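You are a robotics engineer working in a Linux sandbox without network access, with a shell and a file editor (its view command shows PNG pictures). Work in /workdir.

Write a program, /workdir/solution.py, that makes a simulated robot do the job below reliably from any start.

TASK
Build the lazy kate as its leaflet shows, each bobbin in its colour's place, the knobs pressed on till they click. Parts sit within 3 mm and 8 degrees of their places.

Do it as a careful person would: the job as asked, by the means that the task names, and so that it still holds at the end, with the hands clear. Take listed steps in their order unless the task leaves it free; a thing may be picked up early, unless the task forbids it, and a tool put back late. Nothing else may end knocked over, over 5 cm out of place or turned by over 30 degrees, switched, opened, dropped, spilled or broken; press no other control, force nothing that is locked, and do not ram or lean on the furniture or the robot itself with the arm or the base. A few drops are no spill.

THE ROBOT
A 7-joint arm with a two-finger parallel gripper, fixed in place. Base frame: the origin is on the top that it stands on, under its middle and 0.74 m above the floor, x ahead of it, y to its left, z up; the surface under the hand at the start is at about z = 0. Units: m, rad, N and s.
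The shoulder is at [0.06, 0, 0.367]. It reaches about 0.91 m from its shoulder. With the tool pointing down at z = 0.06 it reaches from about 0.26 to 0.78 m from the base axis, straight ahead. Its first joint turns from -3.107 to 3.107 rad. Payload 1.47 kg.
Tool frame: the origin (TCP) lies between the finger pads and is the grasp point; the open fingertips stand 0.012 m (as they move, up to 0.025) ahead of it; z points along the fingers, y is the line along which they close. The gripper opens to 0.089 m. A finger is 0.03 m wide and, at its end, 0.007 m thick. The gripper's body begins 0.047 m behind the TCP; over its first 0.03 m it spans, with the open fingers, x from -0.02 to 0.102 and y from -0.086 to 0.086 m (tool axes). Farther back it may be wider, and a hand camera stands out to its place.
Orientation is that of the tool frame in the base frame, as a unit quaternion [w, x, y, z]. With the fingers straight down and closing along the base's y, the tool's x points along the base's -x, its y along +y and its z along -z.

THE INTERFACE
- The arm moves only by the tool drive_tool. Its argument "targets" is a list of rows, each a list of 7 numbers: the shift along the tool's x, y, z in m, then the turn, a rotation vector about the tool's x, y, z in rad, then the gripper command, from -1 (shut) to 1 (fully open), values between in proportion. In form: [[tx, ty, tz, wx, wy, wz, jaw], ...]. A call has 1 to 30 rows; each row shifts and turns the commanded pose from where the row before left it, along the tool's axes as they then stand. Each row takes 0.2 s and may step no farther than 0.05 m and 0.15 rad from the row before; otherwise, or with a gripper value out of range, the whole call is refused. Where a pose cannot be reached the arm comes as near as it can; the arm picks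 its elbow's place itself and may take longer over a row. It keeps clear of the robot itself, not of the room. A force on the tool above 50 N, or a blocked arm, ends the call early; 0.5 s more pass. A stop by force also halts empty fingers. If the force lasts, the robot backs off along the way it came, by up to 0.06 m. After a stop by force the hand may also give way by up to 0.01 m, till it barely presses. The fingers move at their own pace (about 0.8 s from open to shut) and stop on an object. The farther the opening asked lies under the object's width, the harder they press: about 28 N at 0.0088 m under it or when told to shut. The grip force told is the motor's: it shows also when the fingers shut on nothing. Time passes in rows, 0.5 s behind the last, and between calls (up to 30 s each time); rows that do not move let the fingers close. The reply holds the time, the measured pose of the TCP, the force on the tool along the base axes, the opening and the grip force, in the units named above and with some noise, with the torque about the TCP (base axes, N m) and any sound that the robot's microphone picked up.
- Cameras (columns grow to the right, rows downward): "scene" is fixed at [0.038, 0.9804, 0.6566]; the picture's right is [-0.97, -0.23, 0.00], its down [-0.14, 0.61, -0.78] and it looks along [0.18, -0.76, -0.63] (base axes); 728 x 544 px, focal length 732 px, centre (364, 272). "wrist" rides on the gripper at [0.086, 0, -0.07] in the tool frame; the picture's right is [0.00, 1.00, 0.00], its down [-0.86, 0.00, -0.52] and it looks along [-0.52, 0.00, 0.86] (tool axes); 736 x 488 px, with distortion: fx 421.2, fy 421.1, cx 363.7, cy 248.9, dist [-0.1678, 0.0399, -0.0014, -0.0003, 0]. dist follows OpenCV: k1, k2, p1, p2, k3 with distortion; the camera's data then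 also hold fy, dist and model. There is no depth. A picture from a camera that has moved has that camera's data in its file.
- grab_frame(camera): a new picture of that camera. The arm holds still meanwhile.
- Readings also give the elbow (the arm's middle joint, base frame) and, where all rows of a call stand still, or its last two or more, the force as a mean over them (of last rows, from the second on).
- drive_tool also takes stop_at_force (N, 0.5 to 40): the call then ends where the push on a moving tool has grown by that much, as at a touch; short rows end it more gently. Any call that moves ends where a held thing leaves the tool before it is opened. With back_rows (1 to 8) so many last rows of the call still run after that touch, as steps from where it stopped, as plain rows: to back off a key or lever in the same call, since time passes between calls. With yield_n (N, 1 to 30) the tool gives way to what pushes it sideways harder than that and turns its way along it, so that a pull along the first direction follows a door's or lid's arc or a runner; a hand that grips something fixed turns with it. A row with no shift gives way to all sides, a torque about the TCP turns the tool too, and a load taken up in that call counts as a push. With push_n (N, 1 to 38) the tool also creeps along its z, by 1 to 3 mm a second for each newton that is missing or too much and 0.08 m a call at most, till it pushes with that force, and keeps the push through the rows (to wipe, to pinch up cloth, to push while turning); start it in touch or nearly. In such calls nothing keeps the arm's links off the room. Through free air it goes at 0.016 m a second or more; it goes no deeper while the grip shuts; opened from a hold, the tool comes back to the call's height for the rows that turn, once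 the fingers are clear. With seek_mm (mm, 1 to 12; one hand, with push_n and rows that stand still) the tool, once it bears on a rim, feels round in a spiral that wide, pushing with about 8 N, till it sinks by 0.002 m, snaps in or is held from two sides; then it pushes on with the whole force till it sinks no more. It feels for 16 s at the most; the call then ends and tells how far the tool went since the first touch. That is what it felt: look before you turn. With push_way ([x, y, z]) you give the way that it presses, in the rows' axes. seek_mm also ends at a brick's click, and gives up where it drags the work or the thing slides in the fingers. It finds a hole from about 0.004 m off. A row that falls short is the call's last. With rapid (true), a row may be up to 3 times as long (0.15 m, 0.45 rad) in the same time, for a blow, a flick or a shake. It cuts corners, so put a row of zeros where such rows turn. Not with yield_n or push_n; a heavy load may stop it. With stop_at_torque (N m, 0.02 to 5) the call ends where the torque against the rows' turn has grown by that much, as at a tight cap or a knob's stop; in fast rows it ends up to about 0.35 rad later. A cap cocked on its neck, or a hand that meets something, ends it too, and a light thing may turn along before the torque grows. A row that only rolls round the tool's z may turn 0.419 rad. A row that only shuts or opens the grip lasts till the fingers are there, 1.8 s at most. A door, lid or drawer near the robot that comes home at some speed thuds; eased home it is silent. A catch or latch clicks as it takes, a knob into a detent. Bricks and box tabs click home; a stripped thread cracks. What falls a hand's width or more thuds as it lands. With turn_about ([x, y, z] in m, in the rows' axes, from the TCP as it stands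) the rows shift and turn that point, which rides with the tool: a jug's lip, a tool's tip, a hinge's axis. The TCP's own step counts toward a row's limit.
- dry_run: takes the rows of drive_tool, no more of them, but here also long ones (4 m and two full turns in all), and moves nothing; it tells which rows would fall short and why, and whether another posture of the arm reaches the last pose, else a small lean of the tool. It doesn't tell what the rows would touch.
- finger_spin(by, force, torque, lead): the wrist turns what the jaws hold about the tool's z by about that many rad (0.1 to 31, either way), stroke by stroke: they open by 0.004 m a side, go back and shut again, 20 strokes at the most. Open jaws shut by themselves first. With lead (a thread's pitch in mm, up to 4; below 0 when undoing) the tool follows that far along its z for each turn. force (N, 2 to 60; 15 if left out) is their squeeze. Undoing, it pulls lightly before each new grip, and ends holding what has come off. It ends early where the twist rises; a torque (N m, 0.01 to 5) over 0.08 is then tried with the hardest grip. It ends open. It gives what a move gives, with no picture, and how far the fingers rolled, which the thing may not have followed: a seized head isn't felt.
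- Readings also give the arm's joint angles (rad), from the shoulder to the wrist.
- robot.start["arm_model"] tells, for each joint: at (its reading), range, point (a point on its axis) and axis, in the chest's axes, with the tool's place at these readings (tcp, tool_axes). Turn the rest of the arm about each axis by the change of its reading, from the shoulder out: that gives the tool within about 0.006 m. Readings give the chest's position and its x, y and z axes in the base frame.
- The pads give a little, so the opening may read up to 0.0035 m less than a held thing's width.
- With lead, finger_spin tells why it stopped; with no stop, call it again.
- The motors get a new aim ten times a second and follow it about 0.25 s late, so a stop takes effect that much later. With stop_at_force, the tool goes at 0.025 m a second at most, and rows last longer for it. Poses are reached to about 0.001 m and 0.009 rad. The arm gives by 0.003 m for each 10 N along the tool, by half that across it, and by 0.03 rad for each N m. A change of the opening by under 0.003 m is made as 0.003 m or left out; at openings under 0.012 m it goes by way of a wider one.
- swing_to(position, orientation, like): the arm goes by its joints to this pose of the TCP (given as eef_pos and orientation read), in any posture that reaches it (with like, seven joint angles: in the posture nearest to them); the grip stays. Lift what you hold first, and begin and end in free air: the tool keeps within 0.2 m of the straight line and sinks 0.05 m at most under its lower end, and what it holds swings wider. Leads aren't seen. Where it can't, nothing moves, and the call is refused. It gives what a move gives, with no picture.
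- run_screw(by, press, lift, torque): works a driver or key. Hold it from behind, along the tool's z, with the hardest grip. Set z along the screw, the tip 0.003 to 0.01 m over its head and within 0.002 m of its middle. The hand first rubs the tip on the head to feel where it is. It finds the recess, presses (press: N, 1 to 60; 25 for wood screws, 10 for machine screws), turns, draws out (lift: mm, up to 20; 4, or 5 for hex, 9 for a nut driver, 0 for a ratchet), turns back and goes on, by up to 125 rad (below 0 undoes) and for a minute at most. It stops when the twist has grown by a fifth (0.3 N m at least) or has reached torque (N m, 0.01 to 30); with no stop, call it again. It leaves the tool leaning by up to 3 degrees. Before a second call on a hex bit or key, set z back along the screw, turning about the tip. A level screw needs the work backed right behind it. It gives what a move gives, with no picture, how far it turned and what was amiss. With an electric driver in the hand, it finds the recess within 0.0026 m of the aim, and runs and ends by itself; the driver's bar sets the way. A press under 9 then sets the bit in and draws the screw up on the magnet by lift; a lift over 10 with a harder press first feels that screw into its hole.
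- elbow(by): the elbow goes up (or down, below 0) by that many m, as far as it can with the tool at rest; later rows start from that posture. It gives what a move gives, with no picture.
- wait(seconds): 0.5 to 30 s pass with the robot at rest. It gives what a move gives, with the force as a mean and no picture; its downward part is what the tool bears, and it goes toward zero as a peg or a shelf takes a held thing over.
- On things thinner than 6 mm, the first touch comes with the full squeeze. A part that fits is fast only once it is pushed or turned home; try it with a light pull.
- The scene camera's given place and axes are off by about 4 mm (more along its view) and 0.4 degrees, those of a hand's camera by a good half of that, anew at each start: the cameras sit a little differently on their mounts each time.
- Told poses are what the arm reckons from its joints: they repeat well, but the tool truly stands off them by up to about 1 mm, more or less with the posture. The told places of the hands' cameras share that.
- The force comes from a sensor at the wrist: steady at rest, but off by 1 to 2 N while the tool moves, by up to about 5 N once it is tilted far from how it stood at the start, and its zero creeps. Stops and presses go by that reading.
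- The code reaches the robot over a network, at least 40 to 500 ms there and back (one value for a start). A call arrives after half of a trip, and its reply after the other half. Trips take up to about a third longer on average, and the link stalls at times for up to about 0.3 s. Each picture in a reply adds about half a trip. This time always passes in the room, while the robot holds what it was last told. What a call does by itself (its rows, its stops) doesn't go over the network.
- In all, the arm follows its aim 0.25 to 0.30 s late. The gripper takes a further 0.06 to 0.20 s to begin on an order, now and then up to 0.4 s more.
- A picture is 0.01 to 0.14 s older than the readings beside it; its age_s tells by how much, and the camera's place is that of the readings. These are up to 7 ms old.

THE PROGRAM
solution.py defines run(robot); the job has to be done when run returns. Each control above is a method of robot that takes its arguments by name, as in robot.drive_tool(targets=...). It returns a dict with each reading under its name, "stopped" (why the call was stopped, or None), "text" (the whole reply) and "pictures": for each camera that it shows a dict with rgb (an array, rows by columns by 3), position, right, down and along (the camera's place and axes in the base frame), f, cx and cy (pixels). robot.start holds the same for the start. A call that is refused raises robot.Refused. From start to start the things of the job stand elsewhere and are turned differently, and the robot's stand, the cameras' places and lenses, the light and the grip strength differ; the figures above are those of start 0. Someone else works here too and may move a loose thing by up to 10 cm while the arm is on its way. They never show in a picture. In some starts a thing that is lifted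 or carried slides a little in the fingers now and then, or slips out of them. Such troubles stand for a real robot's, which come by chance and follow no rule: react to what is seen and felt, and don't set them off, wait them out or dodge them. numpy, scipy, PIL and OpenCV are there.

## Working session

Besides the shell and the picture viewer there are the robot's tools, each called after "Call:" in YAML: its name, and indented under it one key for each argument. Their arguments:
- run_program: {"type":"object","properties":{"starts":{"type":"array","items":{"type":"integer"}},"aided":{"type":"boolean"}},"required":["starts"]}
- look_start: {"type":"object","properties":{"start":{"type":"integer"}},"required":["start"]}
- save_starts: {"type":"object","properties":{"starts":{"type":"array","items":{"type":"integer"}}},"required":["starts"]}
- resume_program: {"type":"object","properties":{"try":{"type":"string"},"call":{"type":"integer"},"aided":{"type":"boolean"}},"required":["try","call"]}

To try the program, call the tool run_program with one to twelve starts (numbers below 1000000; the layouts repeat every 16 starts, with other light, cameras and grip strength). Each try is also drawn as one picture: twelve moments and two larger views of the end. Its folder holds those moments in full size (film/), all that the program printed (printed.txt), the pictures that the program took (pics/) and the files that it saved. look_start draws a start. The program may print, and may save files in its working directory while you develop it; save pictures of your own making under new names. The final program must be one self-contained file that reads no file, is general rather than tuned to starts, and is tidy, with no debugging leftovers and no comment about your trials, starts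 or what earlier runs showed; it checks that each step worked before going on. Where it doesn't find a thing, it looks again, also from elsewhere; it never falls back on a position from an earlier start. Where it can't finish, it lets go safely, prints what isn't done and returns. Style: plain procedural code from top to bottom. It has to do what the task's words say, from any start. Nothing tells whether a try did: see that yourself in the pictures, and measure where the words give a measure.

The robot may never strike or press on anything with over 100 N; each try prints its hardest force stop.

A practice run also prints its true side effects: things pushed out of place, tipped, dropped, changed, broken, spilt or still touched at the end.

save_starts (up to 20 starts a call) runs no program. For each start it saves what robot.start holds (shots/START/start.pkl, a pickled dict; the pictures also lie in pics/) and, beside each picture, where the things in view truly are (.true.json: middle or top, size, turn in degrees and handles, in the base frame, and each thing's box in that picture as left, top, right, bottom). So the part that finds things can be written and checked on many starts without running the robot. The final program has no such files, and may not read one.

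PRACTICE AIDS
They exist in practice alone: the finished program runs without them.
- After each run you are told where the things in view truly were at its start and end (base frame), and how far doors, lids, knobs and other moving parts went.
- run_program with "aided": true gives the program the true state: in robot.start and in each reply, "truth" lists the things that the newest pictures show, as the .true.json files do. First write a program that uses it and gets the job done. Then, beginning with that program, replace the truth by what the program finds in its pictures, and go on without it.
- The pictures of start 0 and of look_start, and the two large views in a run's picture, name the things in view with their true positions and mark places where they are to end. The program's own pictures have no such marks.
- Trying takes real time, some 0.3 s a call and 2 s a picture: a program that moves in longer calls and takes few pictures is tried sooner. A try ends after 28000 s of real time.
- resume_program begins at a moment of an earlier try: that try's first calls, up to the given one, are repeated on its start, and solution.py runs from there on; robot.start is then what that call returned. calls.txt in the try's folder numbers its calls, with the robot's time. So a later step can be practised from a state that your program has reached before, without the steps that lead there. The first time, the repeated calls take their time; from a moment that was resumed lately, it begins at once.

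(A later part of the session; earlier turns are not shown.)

View /workdir/dev/a.png

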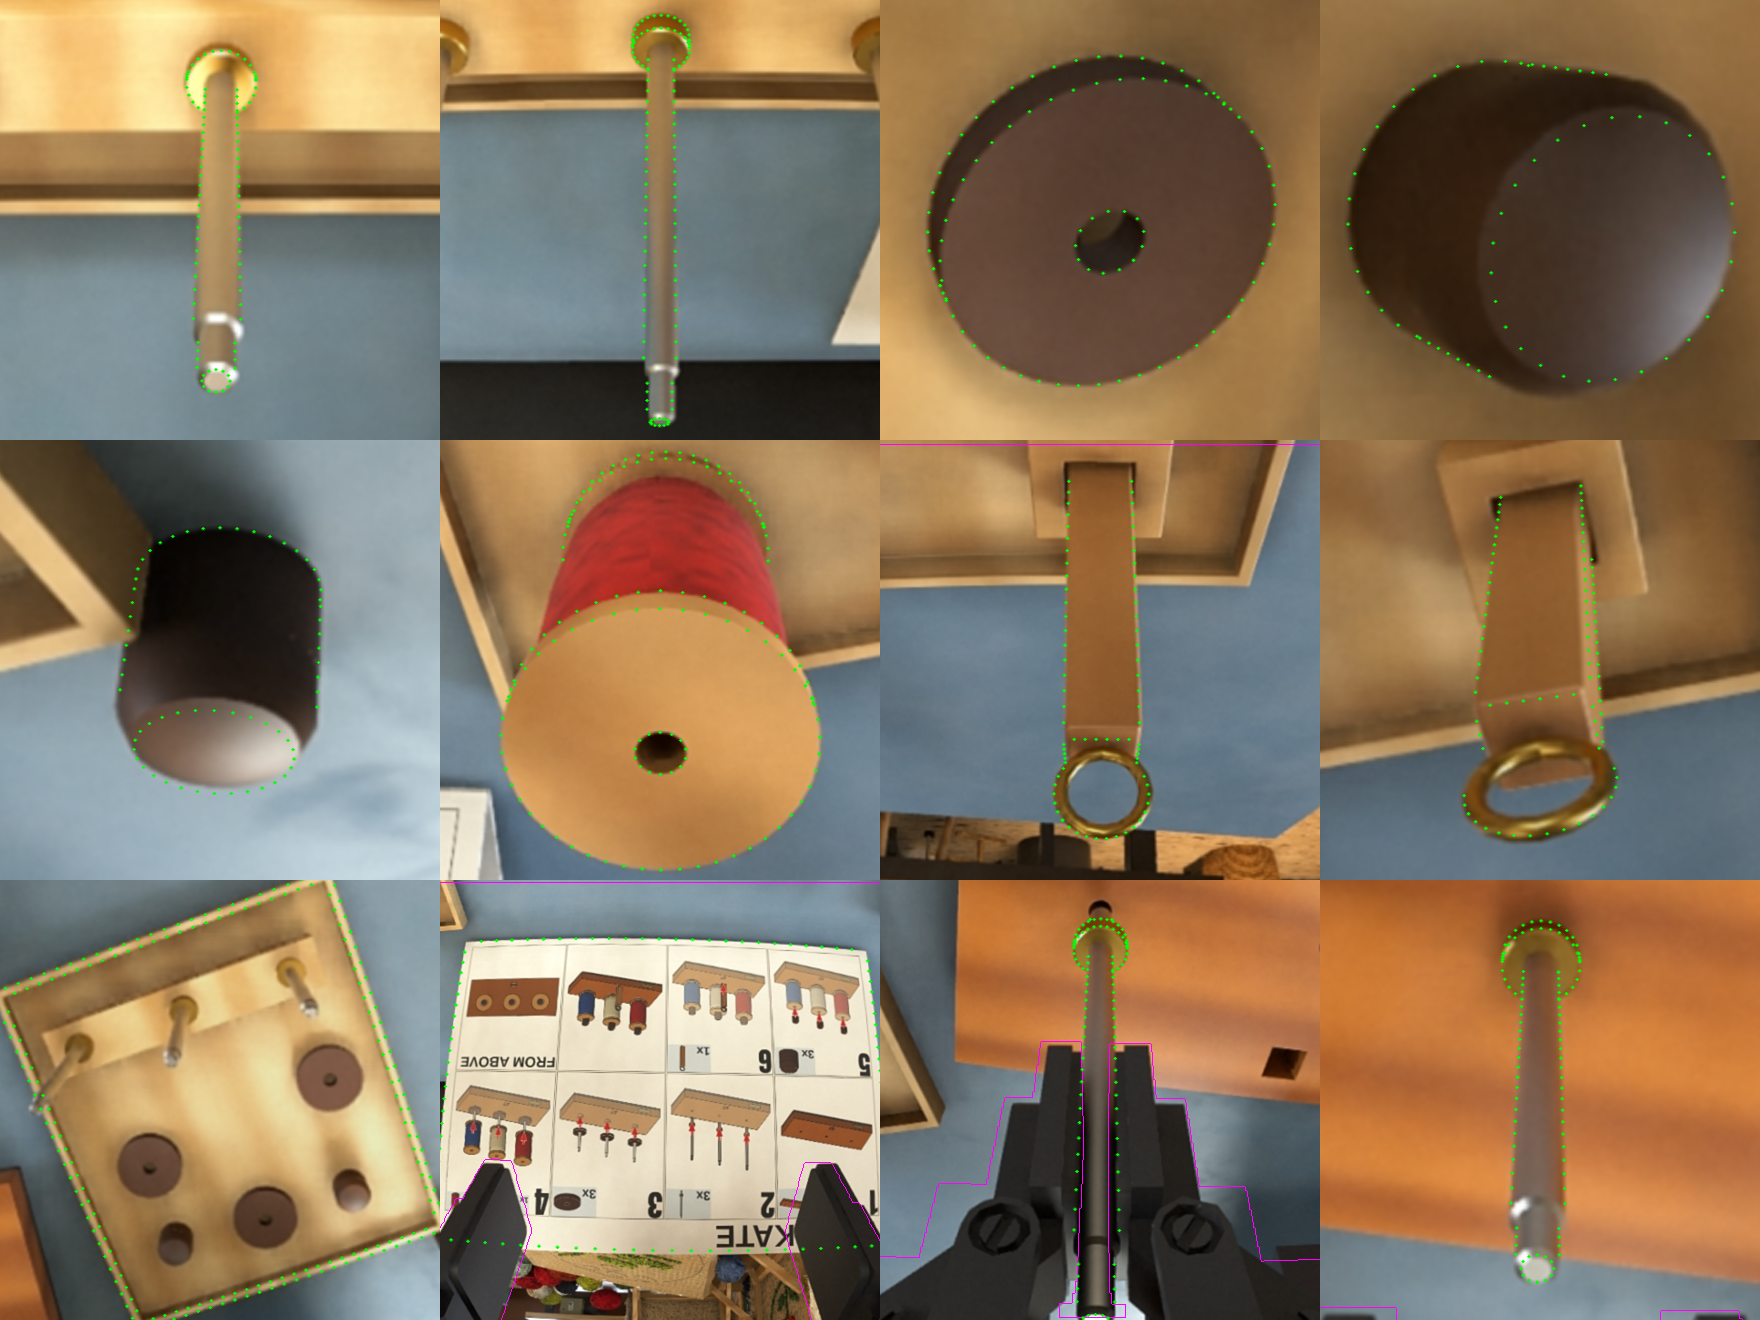

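```bash
cd /workdir && ls -R src dev runs | head -80 && cat src/a_model.py
```

```text
dev:
a.png
b.png
build.py
c.png
cam.py
core.py
exp_head.py
lib0.py
m_scene0.png
m_scene1.png
m_scene2.png
m_scene3.png
m_wrist0.png
m_wrist1.png
m_wrist2.png
m_wrist3.png
mont.py
mount0.npy
o016.png
o019.png
off.py
t1.py
t2.py
t3.py
t4.py
t5.py
t6.py
tile.py
vis0.py

runs:
002_start1
003_start0
004_start0
005_start0
006_start0

runs/002_start1:
pics

runs/002_start1/pics:
000_scene.json
000_scene.png
000_wrist.json
000_wrist.png

runs/003_start0:
calls.txt
film
film.png
pics
printed.txt
solution.py

runs/003_start0/film:
00_0s.png
01_5s.png
02_5s.png
03_12s.png
04_18s.png
05_24s.png
06_24s.png
07_31s.png
08_37s.png
09_42s.png
10_42s.png
11_47s.png

runs/003_start0/pics:
000_scene.json
000_scene.png
000_wrist.json
000_wrist.png
003_wrist.json
003_wrist.png
006_wrist.json
006_wrist.png
008_wrist.json
008_wrist.png
"""Build the lazy kate: rods, brake discs, bobbins, knobs and yarn guide, in the leaflet's order.

Every thing is a dict with a kind and a pose (a 4 x 4 frame in the robot's base frame). A kind is a
list of drums and blocks, which serve both to find the thing by its outline in the hand camera's
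pictures and to keep the hand clear of it. Units are m, rad and N.
"""
from types import SimpleNamespace

import cv2
import numpy as np
from numpy.linalg import inv, norm
from scipy.optimize import least_squares
from scipy.spatial.transform import Rotation

DEG = np.pi / 180
X, Y, Z = np.eye(3)

arm = SimpleNamespace()      # the robot, its last reading and what it was last told
world = SimpleNamespace()    # what is known about the things on the table


class Trouble(Exception):
    """A step that cannot be done."""


# ---------------------------------------------------------------- frames

def turn(vector):
    return cv2.Rodrigues(np.asarray(vector, float))[0]


def turn_vector(axes):
    return Rotation.from_matrix(axes).as_rotvec()


def frame(origin=(0, 0, 0), axes=np.eye(3)):
    pose = np.eye(4)
    pose[:3, :3], pose[:3, 3] = axes, origin
    return pose


def standing(x, y, z, yaw=0.0):
    return frame([x, y, z], turn(Z * yaw))


def shifted(pose, shift):
    return frame(pose[:3, 3] + shift, pose[:3, :3])


def carry(pose, points):
    return np.asarray(points, float) @ pose[:3, :3].T + pose[:3, 3]


def yaw_of(pose):
    return np.arctan2(pose[1, 0], pose[0, 0])


def wrapped(angle):
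    return (angle + np.pi) % (2 * np.pi) - np.pi


# ---------------------------------------------------------------- shapes

def drum(radius, low, high, x=0.0, y=0.0, edges="top foot sides"):
    return dict(pose=frame([x, y, (low + high) / 2]), half=np.array([radius, radius, (high - low) / 2]),
                round=True, edges=edges)


def block(xs, ys, zs, edges="top foot sides"):
    spans = np.sort([xs, ys, zs], axis=1)
    return dict(pose=frame(spans.mean(1)), half=(spans[:, 1] - spans[:, 0]) / 2, round=False, edges=edges)


def both(half, middle=0.0):
    return middle - half, middle + half


BASE_TOP = 0.034
HOLES = [(-0.095, 0.018), (0.0, 0.018), (0.095, 0.018)]     # left to right, seen from the socket's side
SOCKET = (0.0, -0.043)
TRAY_FLOOR, TRAY_RIM, HOLDER_FLOOR = 0.006, 0.018, 0.010
TRAY_HALF = (0.115, 0.13)
SHEET_HALF, SHEET_LENGTH = 0.21, 0.297
SHEET = frame([0, 0, 0.002], turn(X * 62 * DEG))             # the leaflet's face, from its lower edge

TRAY = [block(both(TRAY_HALF[0]), both(TRAY_HALF[1]), both(0, TRAY_RIM), "top"),
        block(both(0.110), both(0.125), both(0, TRAY_RIM), "top")]
TRAY += [block((side * 0.110, side * 0.115), both(0.13), (0, TRAY_RIM), "") for side in (-1, 1)]
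TRAY += [block(both(0.115), (side * 0.125, side * 0.13), (0, TRAY_RIM), "") for side in (-1, 1)]

SHAPES = {
    "base": [block(both(0.15), both(0.065), (0, BASE_TOP), "top"),
             block(both(0.0085, SOCKET[0]), both(0.0085, SOCKET[1]), both(0, BASE_TOP), "top")]
            + [drum(0.0044, BASE_TOP, BASE_TOP, x, y, "top") for x, y in HOLES],
    "rod": [drum(0.004, 0, 0.022, edges="sides"), drum(0.009, 0.022, 0.028),
            drum(0.004, 0.028, 0.1415, edges="sides"), drum(0.003, 0.1415, 0.153, edges="sides"),
            drum(0.0022, 0.153, 0.154, edges="top")],
    "disc": [drum(0.022, 0, 0.008), drum(0.0045, 0.008, 0.008, edges="top")],
    "bobbin": [drum(0.029, 0, 0.007), drum(0.027, 0.007, 0.093, edges=""), drum(0.029, 0.093, 0.1),
               drum(0.0047, 0.1, 0.1, edges="top"), drum(0.0047, 0, 0, edges="foot")],
    "knob": [drum(0.012, 0, 0.02, edges="foot sides"), drum(0.0095, 0.02, 0.025, edges="top")],
    "guide": [block(both(0.008), both(0.008), (0, 0.098)),
              dict(drum(0.01, -0.0015, 0.0015, edges=""), pose=frame([0, 0, 0.107], turn(X * np.pi / 2))),
              dict(drum(0.0102, 0, 0, edges="top"), pose=frame([0, 0, 0.107], turn(X * np.pi / 2)))],
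    "tray": TRAY,
    "rack": [block(both(0.095), both(0.017), (0, 0.032))],
    "holder": [block(both(0.018), both(0.018), (0, 0.03))],
    "leaflet": [dict(block(both(SHEET_HALF), both(SHEET_LENGTH / 2), both(0.001), "top"),
                     pose=SHEET @ frame([0, SHEET_LENGTH / 2, -0.001])),
                block(both(SHEET_HALF), (0, 0.195), (0, 0.004), ""),
                block(both(0.06), (0.1, 0.195), (0, 0.17), "")],
}
HEIGHT = {"rod": 0.154, "disc": 0.008, "bobbin": 0.1, "knob": 0.025, "guide": 0.116}
WIDTH = {"rod": 0.008, "disc": 0.044, "bobbin": 0.058, "knob": 0.024, "guide": 0.016}

# The robot's own stand: plate, pedestal, the arm's column and the post behind it.
SHOULDER = np.array([0.06, 0.0])
STAND = [block((-0.148, 0.133), (-0.128, 0.215), (0.068, 0.1)), drum(0.1, 0, 0.07),
         drum(0.068, 0.1, 0.43, *SHOULDER), drum(0.04, 0.1, 1.0, -0.1, 0.167)]

FULL_OPENING = 0.089
CAMERA_PLACE = np.array([0.086, 0.0, -0.07])
CAMERA_LOOK = np.array([-0.518, 0.0, 0.855])
HAND_BODY = [block((-0.021, 0.03), both(0.053), (-0.08, -0.046)), block(both(0.039), both(0.053), (-0.15, -0.08)),
             block((-0.058, -0.03), both(0.02), (-0.12, -0.08)), drum(0.046, -0.27, -0.15),
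             block((0.074, 0.108), both(0.015), (-0.1, -0.062)), block((0.035, 0.08), both(0.006), (-0.13, -0.09))]


def fingertip(opening):
    """How far the fingertips stand ahead of the TCP: they swing on 55 mm links."""
    return np.sqrt(0.055 ** 2 - (opening / 2 - 0.009) ** 2) - 0.0299


def fingers(opening):
    tip, solids = fingertip(opening), []
    for half_x, inner, outer, back, front in [(0.015, 0, 0.007, 0.039, 0), (0.008, 0, 0.014, 0.045, 0.01),
                                              (0.015, 0.003, 0.02, 0.054, 0.039), (0.01, 0.01, 0.036, 0.07, 0.05),
                                              (0.007, 0.02, 0.055 - 0.15 * opening, 0.105, 0.06)]:
        for side in (-1, 1):
            solids.append(block(both(half_x), (side * (opening / 2 + inner), side * (opening / 2 + outer)),
                                (tip - back, tip - front)))
    return solids


def posed(solids, pose):
    return [dict(solid, pose=pose @ solid["pose"]) for solid in solids]


def solids_of(things):
    return [solid for thing in things for solid in posed(SHAPES[thing["kind"]], thing["pose"])]


def surroundings(*without):
    """The solids of all that is known to stand on the table, but for the given things."""
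    things = [thing for thing in world.things if not any(thing is other for other in without)]
    return STAND + solids_of(things)


def skin(solids, spacing=0.007):
    """Points that cover the solids' surfaces."""
    points = []
    for solid in solids:
        half = solid["half"]
        grid = np.stack(np.meshgrid(*[np.linspace(-1, 1, int(2 * h / spacing) + 2) for h in half]), -1).reshape(-1, 3)
        grid = grid[np.abs(grid).max(1) == 1]
        if solid["round"]:
            grid[:, :2] *= (np.abs(grid[:, :2]).max(1) / np.maximum(norm(grid[:, :2], axis=1), 1e-9))[:, None]
        points.append(carry(solid["pose"], grid * half))
    return np.vstack(points)


def distances(points, solid):
    """Signed distances of points from a solid."""
    local = np.abs((points - solid["pose"][:3, 3]) @ solid["pose"][:3, :3])
    if solid["round"]:
        local[:, 0], local[:, 1] = np.hypot(local[:, 0], local[:, 1]), 0
    beyond = local - solid["half"]
    return norm(np.maximum(beyond, 0), axis=1) + np.minimum(beyond.max(1), 0)


def clearance(points, solids, enough=0.04):
    """The least distance between the points and the solids, up to enough."""
    low, high = points.min(0), points.max(0)
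    least = enough
    for solid in solids:
        middle, extent = solid["pose"][:3, 3], np.abs(solid["pose"][:3, :3]) @ solid["half"] + max(least, 0)
        if np.all(middle + extent > low) and np.all(middle - extent < high):
            near = points[np.all(np.abs(points - middle) < extent, axis=1)]
            if len(near):
                least = min(least, distances(near, solid).min())
    return least


def hidden(points, eye, solids):
    """Which points the solids hide from the eye."""
    covered = np.zeros(len(points), bool)
    for solid in solids:
        half, back = solid["half"] - 0.0002, inv(solid["pose"])
        if half.min() <= 0:
            continue
        start = carry(back, points)
        way = carry(back, eye) - start + 1e-12
        ends = np.array([(-half - start) / way, (half - start) / way])
        enter, leave = ends.min(0).max(1), ends.max(0).min(1)
        if solid["round"]:
            a, b = (way[:, :2] ** 2).sum(1), (way[:, :2] * start[:, :2]).sum(1)
            root = np.sqrt(np.maximum(b * b - a * ((start[:, :2] ** 2).sum(1) - half[0] ** 2), 0))
            enter, leave = np.maximum(enter, (-b - root) / a), np.minimum(leave, (root - b) / a)
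        covered |= (enter < leave) & (leave > 0) & (enter < 1)
    return covered


def edge_points(solid, eye):
    """Points on a solid's edges and contours as seen from the eye, and the edges' directions there."""
    (hx, hy, hz), lines, points, ways = solid["half"], [], [np.zeros((0, 3))], [np.zeros((0, 3))]
    levels = [z for name, z in (("top", hz), ("foot", -hz)) if name in solid["edges"]]
    if solid["round"]:
        angles = np.linspace(0, 2 * np.pi, int(np.clip(hx * 3000, 12, 48)), endpoint=False)
        outward = np.column_stack([np.cos(angles), np.sin(angles), 0 * angles])
        for z in levels:
            points.append(outward * hx + Z * z)
            ways.append(np.cross(Z, outward))
        x, y, _ = carry(inv(solid["pose"]), eye)
        spread = np.arccos(min(1, hx / max(np.hypot(x, y), 1e-9)))
        corners = [hx * np.array([np.cos(a), np.sin(a), 0]) for a in np.arctan2(y, x) + np.array([-spread, spread])]
    else:
        corners = [np.array([sx * hx, sy * hy, 0]) for sx, sy in ((1, 1), (-1, 1), (-1, -1), (1, -1))]
        lines = [(corners[i - 1] + Z * z, corners[i] + Z * z) for z in levels for i in range(4)]
    if "sides" in solid["edges"]:
        lines += [(corner - Z * hz, corner + Z * hz) for corner in corners]
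    for start, end in lines:
        count = int(np.clip(norm(end - start) / 0.0025, 1, 24))
        points.append(start + (np.arange(count)[:, None] + 1) / (count + 1) * (end - start))
        ways.append(np.tile((end - start) / norm(end - start), (count, 1)))
    return carry(solid["pose"], np.vstack(points)), np.vstack(ways) @ solid["pose"][:3, :3].T
```

```bash
cd /workdir && cat src/b_motion.py src/c_vision.py
```

```text
# ---------------------------------------------------------------- the arm

def hand_axes(heading, tilt=0.0):
    """Fingers down, the camera looking along the heading; tilt swings the fingers towards the heading."""
    return turn(Z * heading) @ turn(-Y * tilt) @ np.diag([-1.0, 1.0, -1.0])


def azimuth_of(point):
    return np.arctan2(point[1] - SHOULDER[1], point[0] - SHOULDER[0])


def to_polar(pose):
    """Azimuth, radius, height, twist and lean of the tool. At twist 0 the camera is on the far side."""
    azimuth = azimuth_of(pose[:3, 3])
    x, y, z, w = Rotation.from_matrix(hand_axes(azimuth + np.pi).T @ pose[:3, :3]).as_quat()
    twist = wrapped(2 * np.arctan2(z, w))
    lean = turn_vector((hand_axes(azimuth + np.pi) @ turn(Z * twist)).T @ pose[:3, :3])
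    return np.array([azimuth, norm(pose[:2, 3] - SHOULDER), pose[2, 3], twist, lean[0], lean[1]])


def from_polar(polar):
    azimuth, radius, height, twist, lean_x, lean_y = polar
    origin = [*(SHOULDER + radius * np.array([np.cos(azimuth), np.sin(azimuth)])), height]
    return frame(origin, hand_axes(azimuth + np.pi) @ turn(Z * twist) @ turn([lean_x, lean_y, 0]))


def tool_at(joints):
    """The tool's pose at these joint angles, and its Jacobian."""
    model, moved, axes, points = arm.model, np.eye(4), [], []
    for angle, point, axis in zip(joints - model["at"], model["point"], model["axis"]):
        axes.append(moved[:3, :3] @ axis)
        points.append(carry(moved, point))
        spin = turn(axis * angle)
        moved = moved @ frame(point - spin @ point, spin)
    pose = moved @ frame(model["tcp"], model["tool_axes"].T)
    jacobian = np.hstack([np.cross(axes, pose[:3, 3] - np.array(points)), axes]).T
    return shifted(pose, arm.chest), jacobian


def posture(pose):
    """Joint angles, elbow up and well inside their ranges, that reach the pose; None if there are none."""
    azimuth, _, _, twist, _, _ = to_polar(pose)
    joints = np.array([azimuth, 0.2, 0.0, 2.1, 0.0, 0.8, twist])
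    low, high = arm.model["range"].T + np.array([[0.2, 0.2, 0.2, 0.35, 0.2, 0.2, 0.3], [-0.2, -0.2, -0.2, -0.03, -0.2, -0.2, -0.3]])
    weights = np.array([1, 1, 0.3, 1, 0.5, 1, 1])
    for _ in range(30):
        reached, jacobian = tool_at(joints)
        error = np.r_[pose[:3, 3] - reached[:3, 3], turn_vector(pose[:3, :3] @ reached[:3, :3].T)]
        if norm(error[:3]) < 0.0005 and norm(error[3:]) < 0.003:
            return joints
        step = weights * (jacobian.T @ np.linalg.solve(jacobian * weights @ jacobian.T + 2e-4 * np.eye(6), error))
        joints = np.clip(joints + step / max(1, np.abs(step).max() / 0.5), low, high)
    return None


def note(reading):
    """Take over what a call has told."""
    w, x, y, z = reading["orientation"]
    arm.pose = frame(reading["eef_pos"], Rotation.from_quat([x, y, z, w]).as_matrix())
    arm.force = np.array(reading.get("mean force", reading["force"]), float)
    arm.opening, arm.joints = reading["gripper_width"], np.array(reading["joint angles"])
    arm.reading = reading


def rows_along(path, pace):
    """Rows of drive_tool that lead from the commanded pose through the poses, pace being the longest step."""
    rows, poses, start = [], [], arm.aim
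    for goal in path:
        shift, spin = goal[:3, 3] - start[:3, 3], turn_vector(start[:3, :3].T @ goal[:3, :3])
        count = int(max(norm(shift) / pace, norm(spin) / 0.12) + 0.999) or 1
        for _ in range(count):
            rows.append([*map(float, start[:3, :3].T @ shift / count), *map(float, spin / count), arm.jaw])
            start = frame(start[:3, 3] + shift / count, start[:3, :3] @ turn(spin / count))
            poses.append(start)
    return rows, poses


def drive(path, pace=0.04, rest=0, **options):
    """Move through the poses, then stand still for rest rows. Tells whether the tool got to the end."""
    rows, poses = rows_along(list(path) + list(path[-1:]) * rest, pace)
    for first in range(0, len(rows), 30):
        start = arm.aim
        note(arm.robot.drive_tool(targets=rows[first:first + 30], **options))
        arm.aim = poses[first:first + 30][-1]
        if arm.reading["stopped"] or "fell short" in arm.reading["text"]:
            way = arm.aim[:3, 3] - start[:3, 3]
            way /= max(norm(way), 1e-9)
            arm.aim = shifted(start, way * (way @ (arm.pose[:3, 3] - start[:3, 3])))
            take_up_slack(0.003)
            return False
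    if norm(arm.force - arm.tare) < 3:
        take_up_slack(0.0015)
    return True


def take_up_slack(slack):
    """Where the tool rests far from the pose that is believed to be commanded, believe the tool."""
    if norm(arm.pose[:3, 3] - arm.aim[:3, 3]) > slack:
        arm.aim = frame(arm.pose[:3, 3], arm.aim[:3, :3])
    if norm(turn_vector(arm.pose[:3, :3].T @ arm.aim[:3, :3])) > 0.015:
        arm.aim = frame(arm.aim[:3, 3], arm.pose[:3, :3])


def set_jaws(opening):
    arm.jaw = float(np.clip(2 * opening / FULL_OPENING - 1, -1, 1))
    drive([arm.aim], rest=2)


def hand_skin(opening):
    return np.vstack([skin(fingers(opening)), skin(HAND_BODY, 0.01)])


def route(goal, margin=0.02):
    """The lowest arch round the robot's column on which hand and load reach the goal clear of everything."""
    start, end = to_polar(arm.aim), to_polar(goal)
    span = np.abs(end - start)
    count = int(max(np.hypot(span[0] * max(start[1], end[1]), span[1]) / 0.025, span[3:].max() / 0.11, 1)) + 1
    stations = start + np.linspace(0, 1, count + 1)[:, None] * (end - start)
    stations[:, 1] = np.maximum(stations[:, 1], min(0.25, max(start[1], end[1])) * np.sin(np.linspace(0, np.pi, count + 1)) ** 0.3)
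    points = hand_skin(max(arm.opening, (arm.jaw + 1) / 2 * FULL_OPENING))
    if arm.held:
        points = np.vstack([points, skin(posed(SHAPES[arm.held["kind"]], arm.hold))])
    solids = surroundings(arm.held)
    del solids[2:4]
    for station in stations:
        while station[2] < 0.5:
            there = carry(from_polar(station), points)
            if there[:, 2].min() > 0.01 + margin and clearance(there, solids, margin) >= margin:
                break
            station[2] += 0.01
    heights = stations[:, 2].copy()
    for i in range(count):
        for j in range(i + 2, count + 1):
            stations[i:j + 1, 2] = np.maximum(stations[i:j + 1, 2], np.linspace(heights[i], heights[j], j - i + 1))
    return [from_polar(station) for station in stations] + [goal]


def travel(goal):
    """Go to a pose in free air. Tells whether the tool got there."""
    return drive(route(goal), rest=1)


def straighten_arm(goal):
    """Swing to a pose in free air, in the arm's natural posture."""
    x, y, z, w = Rotation.from_matrix(goal[:3, :3]).as_quat()
    note(arm.robot.swing_to(position=goal[:3, 3].tolist(), orientation=[float(v) for v in (w, x, y, z)],
                            like=posture(goal).tolist()))
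    arm.aim = goal
    take_up_slack(0.0015)


# ---------------------------------------------------------------- pictures

def make_shot(picture, pose, opening):
    """A picture of the hand camera with all that is needed to measure in it."""
    u, _, vt = np.linalg.svd(np.array([picture["right"], picture["down"], picture["along"]], float).T)
    told = frame(picture["position"], u @ vt)
    arm.camera_places.append(inv(pose) @ told)
    places = np.array(arm.camera_places)
    on_tool = frame(np.median(places[:, :3, 3], axis=0), Rotation.from_matrix(places[:, :3, :3]).mean().as_matrix())
    image = cv2.GaussianBlur(picture["rgb"].astype(np.float32), (0, 0), 0.6)
    shot = dict(image=image, told=told, tool=told @ inv(on_tool), dist=np.array(picture["dist"], float),
                focus=np.array([picture["f"], picture["fy"]]), centre=np.array([picture["cx"], picture["cy"]]))
    shot["fingers"] = posed(fingers(opening), shot["tool"])
    shot["clear"] = np.ones(image.shape[:2], np.uint8)
    for solid in shot["fingers"]:
        corners = project(shot, skin([solid], 0.02))
        cv2.fillConvexPoly(shot["clear"], cv2.convexHull(corners.astype(np.int32)), 0)
    shot["clear"] = cv2.erode(shot["clear"], np.ones((5, 5), np.uint8), borderValue=0)
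    shot["edges"] = edge_field(image) * shot["clear"]
    return shot


def snap():
    picture = arm.robot.grab_frame(camera="wrist")["pictures"]["wrist"]
    return make_shot(picture, arm.pose, arm.opening)


def edge_field(image):
    """Per pixel a complex number: its angle twice that of the edge's normal, its size near 1 on a clear edge."""
    logs = np.log(image + 25)
    slope = cv2.Sobel(logs, cv2.CV_32F, 1, 0) + 1j * cv2.Sobel(logs, cv2.CV_32F, 0, 1)
    square, power = (slope ** 2).sum(2), (np.abs(slope) ** 2).sum(2)
    real, imag, power = (cv2.GaussianBlur(part.astype(np.float32), (0, 0), 0.8) for part in (square.real, square.imag, power))
    return (real + 1j * imag) / (power + 0.06)


def camera_of(shot, mount=None):
    """The camera's true frame: the told one, corrected by how the camera sits on its mount."""
    mount = arm.mount if mount is None else mount
    return shot["told"] @ frame(mount[:3], turn(mount[3:]))


def project(shot, points, mount=None):
    local = carry(inv(camera_of(shot, mount)), points)
    depth = np.maximum(local[..., 2], 1e-3)
    x, y = np.clip(local[..., 0] / depth, -1.6, 1.6), np.clip(local[..., 1] / depth, -1.6, 1.6)
    k1, k2, p1, p2, k3 = shot["dist"]
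    r2 = x * x + y * y
    gain = 1 + r2 * (k1 + r2 * (k2 + r2 * k3))
    bent = np.stack([x * gain + 2 * p1 * x * y + p2 * (r2 + 2 * x * x),
                     y * gain + 2 * p2 * x * y + p1 * (r2 + 2 * y * y)], -1)
    return bent * shot["focus"] + shot["centre"]


def nearest(layer, pixels):
    """A layer's values at the pixels; beyond the picture, those of its border."""
    columns = np.clip((pixels[..., 0] + 0.5).astype(int), 0, layer.shape[1] - 1)
    rows = np.clip((pixels[..., 1] + 0.5).astype(int), 0, layer.shape[0] - 1)
    return layer[rows, columns]


def sample(image, pixels):
    pixels = pixels.astype(np.float32)
    return cv2.remap(image, pixels[..., 0], pixels[..., 1], cv2.INTER_CUBIC, borderMode=cv2.BORDER_REPLICATE)


def outline(kind, pose, shot, others=()):
    """The points of a thing's outline that face the camera, and their normals in the picture."""
    solids, eye = posed(SHAPES[kind], pose), camera_of(shot)[:3, 3]
    points, ways = (np.vstack(parts) for parts in zip(*[edge_points(solid, eye) for solid in solids]))
    shown = ~hidden(points, eye, solids + list(others))
    points, ways = points[shown], ways[shown]
    along = project(shot, points + 1e-4 * ways) - project(shot, points)
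    return points, along[:, ::-1] * [-1, 1] / np.maximum(norm(along, axis=1), 1e-9)[:, None]


def find_edges(shot, pixels, normals, reach):
    """Where the strongest step of colour lies along each normal, and how strong it is."""
    steps = np.arange(-reach - 1, reach + 1.01, 0.5)
    line = pixels[:, None] + steps[:, None] * normals[:, None]
    across = (normals[:, ::-1] * [-1, 1])[:, None]
    profile = sum(sample(shot["image"], line + offset * across) for offset in (-0.8, 0, 0.8)) / 3
    slope, steps = norm(profile[:, 2:] - profile[:, :-2], axis=2), steps[1:-1]
    rows = np.arange(len(pixels))
    best = np.argmax((slope * np.exp(-0.5 * (steps / reach) ** 2))[:, 1:-1], axis=1) + 1
    before, peak, after = slope[rows, best - 1], slope[rows, best], slope[rows, best + 1]
    offset = steps[best] + 0.25 * np.clip((before - after) / np.minimum(before - 2 * peak + after, -1e-6), -1, 1)
    return pixels + offset[:, None] * normals, peak * (peak >= np.maximum(before, after))


def fit(kind, pose, shots, play, about=None, others=(), reaches=(5, 3, 2, 2), mount_play=(0,) * 6):
    """Refine a pose till the thing's outline lies on the pictures' edges.

    play gives how far it may be off along and round the axes of the frame about (0: not at all), and
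    mount_play the same for the camera on its mount, which is then corrected too.
    """
    about = pose if about is None else about
    play = np.r_[play, mount_play].astype(float)
    free, first_mount = np.flatnonzero(play), arm.mount

    def unpack(values):
        change = np.zeros(12)
        change[free] = values * play[free]
        return about @ frame(change[:3], turn(change[3:6])) @ inv(about) @ pose, first_mount + change[6:]

    def misfit(values, seen, softness):
        moved, mount = unpack(values)
        errors = [values]
        for shot, local, edges, normals, weights in seen:
            off = ((project(shot, carry(moved, local), mount) - edges) * normals).sum(1) / softness
            errors.append(weights * softness * np.sign(off) * np.sqrt(np.log1p(off ** 2)))
        return np.concatenate(errors)

    values = np.zeros(len(free))
    for reach in reaches:
        moved, arm.mount = unpack(values)
        seen = []
        for shot in shots:
            points, normals = outline(kind, moved, shot, others)
            shown = nearest(shot["clear"], project(shot, points)) > 0
            if shown.any():
                edges, strength = find_edges(shot, project(shot, points[shown]), normals[shown], reach)
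                seen.append((shot, carry(inv(moved), points[shown]), edges, normals[shown], np.clip((strength - 3) / 15, 0, 1)))
        values = least_squares(misfit, values, args=(seen, reach / 4), diff_step=None, max_nfev=15).x
    moved, arm.mount = unpack(values)
    return moved


def match(kind, pose, shots, shifts=np.zeros((1, 3)), others=()):
    """For each shift of the pose: how well the thing's outline agrees with the pictures' edges, up to 1."""
    total, count, wanted = np.zeros(len(shifts)), np.zeros(len(shifts)), 0
    for shot in shots:
        points, normals = outline(kind, pose, shot, others)
        pixels = project(shot, points + shifts[:, None])
        total += (nearest(shot["edges"], pixels) * (normals[:, 0] - 1j * normals[:, 1]) ** 2).real.sum(1)
        count += nearest(shot["clear"], pixels).sum(1)
        wanted = max(wanted, len(points))
    return total / np.maximum(count, max(0.6 * wanted, 20))


def level_grid(reach, step):
    ticks = np.arange(-int(reach / step), int(reach / step) + 1) * step
    return np.array([[x, y, 0.0] for x in ticks for y in ticks])


def scan_flat(kind, height, shots, yaws, count):
    """The best places, anywhere on the table, of a large thing's flat outline at a known height."""
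    cell, corner, size = 0.002, np.array([-0.25, -0.7]), (800, 640)
    rows, columns = np.indices(size)
    ground = np.dstack([corner[0] + cell * columns, corner[1] + cell * rows, np.full(size, height)])
    field, seen = np.zeros(size, complex), np.zeros(size)
    for shot in shots:
        pixels = project(shot, ground)
        clear = cv2.erode(nearest(shot["clear"], pixels), np.ones((5, 5), np.uint8))
        field += edge_field(np.maximum(sample(shot["image"], pixels), 0)) * clear
        seen += clear
    field /= np.maximum(seen, 1)
    best, best_yaw, half = np.full(size, -1.0), np.zeros(size), 90
    for yaw in yaws:
        pattern = np.zeros((2 * half + 1, 2 * half + 1), complex)
        solids = [solid for solid in posed(SHAPES[kind], standing(0, 0, 0, yaw)) if solid["edges"]]
        for solid in solids:
            points, ways = edge_points(solid, Z)
            at = np.rint(points[:, :2] / cell).astype(int) + half
            np.add.at(pattern, (at[:, 1], at[:, 0]), -(ways[:, 0] + 1j * ways[:, 1]) ** 2 / len(points) / len(solids))
        score = sum(cv2.filter2D(part(field).astype(np.float32), -1, part(pattern).astype(np.float32),
                                 borderType=cv2.BORDER_CONSTANT) for part in (np.real, np.imag))
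        best_yaw[score > best] = yaw
        best = np.maximum(best, score)
    found = []
    for _ in range(count):
        row, column = np.unravel_index(best.argmax(), size)
        found.append((best[row, column], standing(*ground[row, column, :2], 0, best_yaw[row, column])))
        best[np.hypot(rows - row, columns - column) * cell < 0.1] = -1
    return found
```

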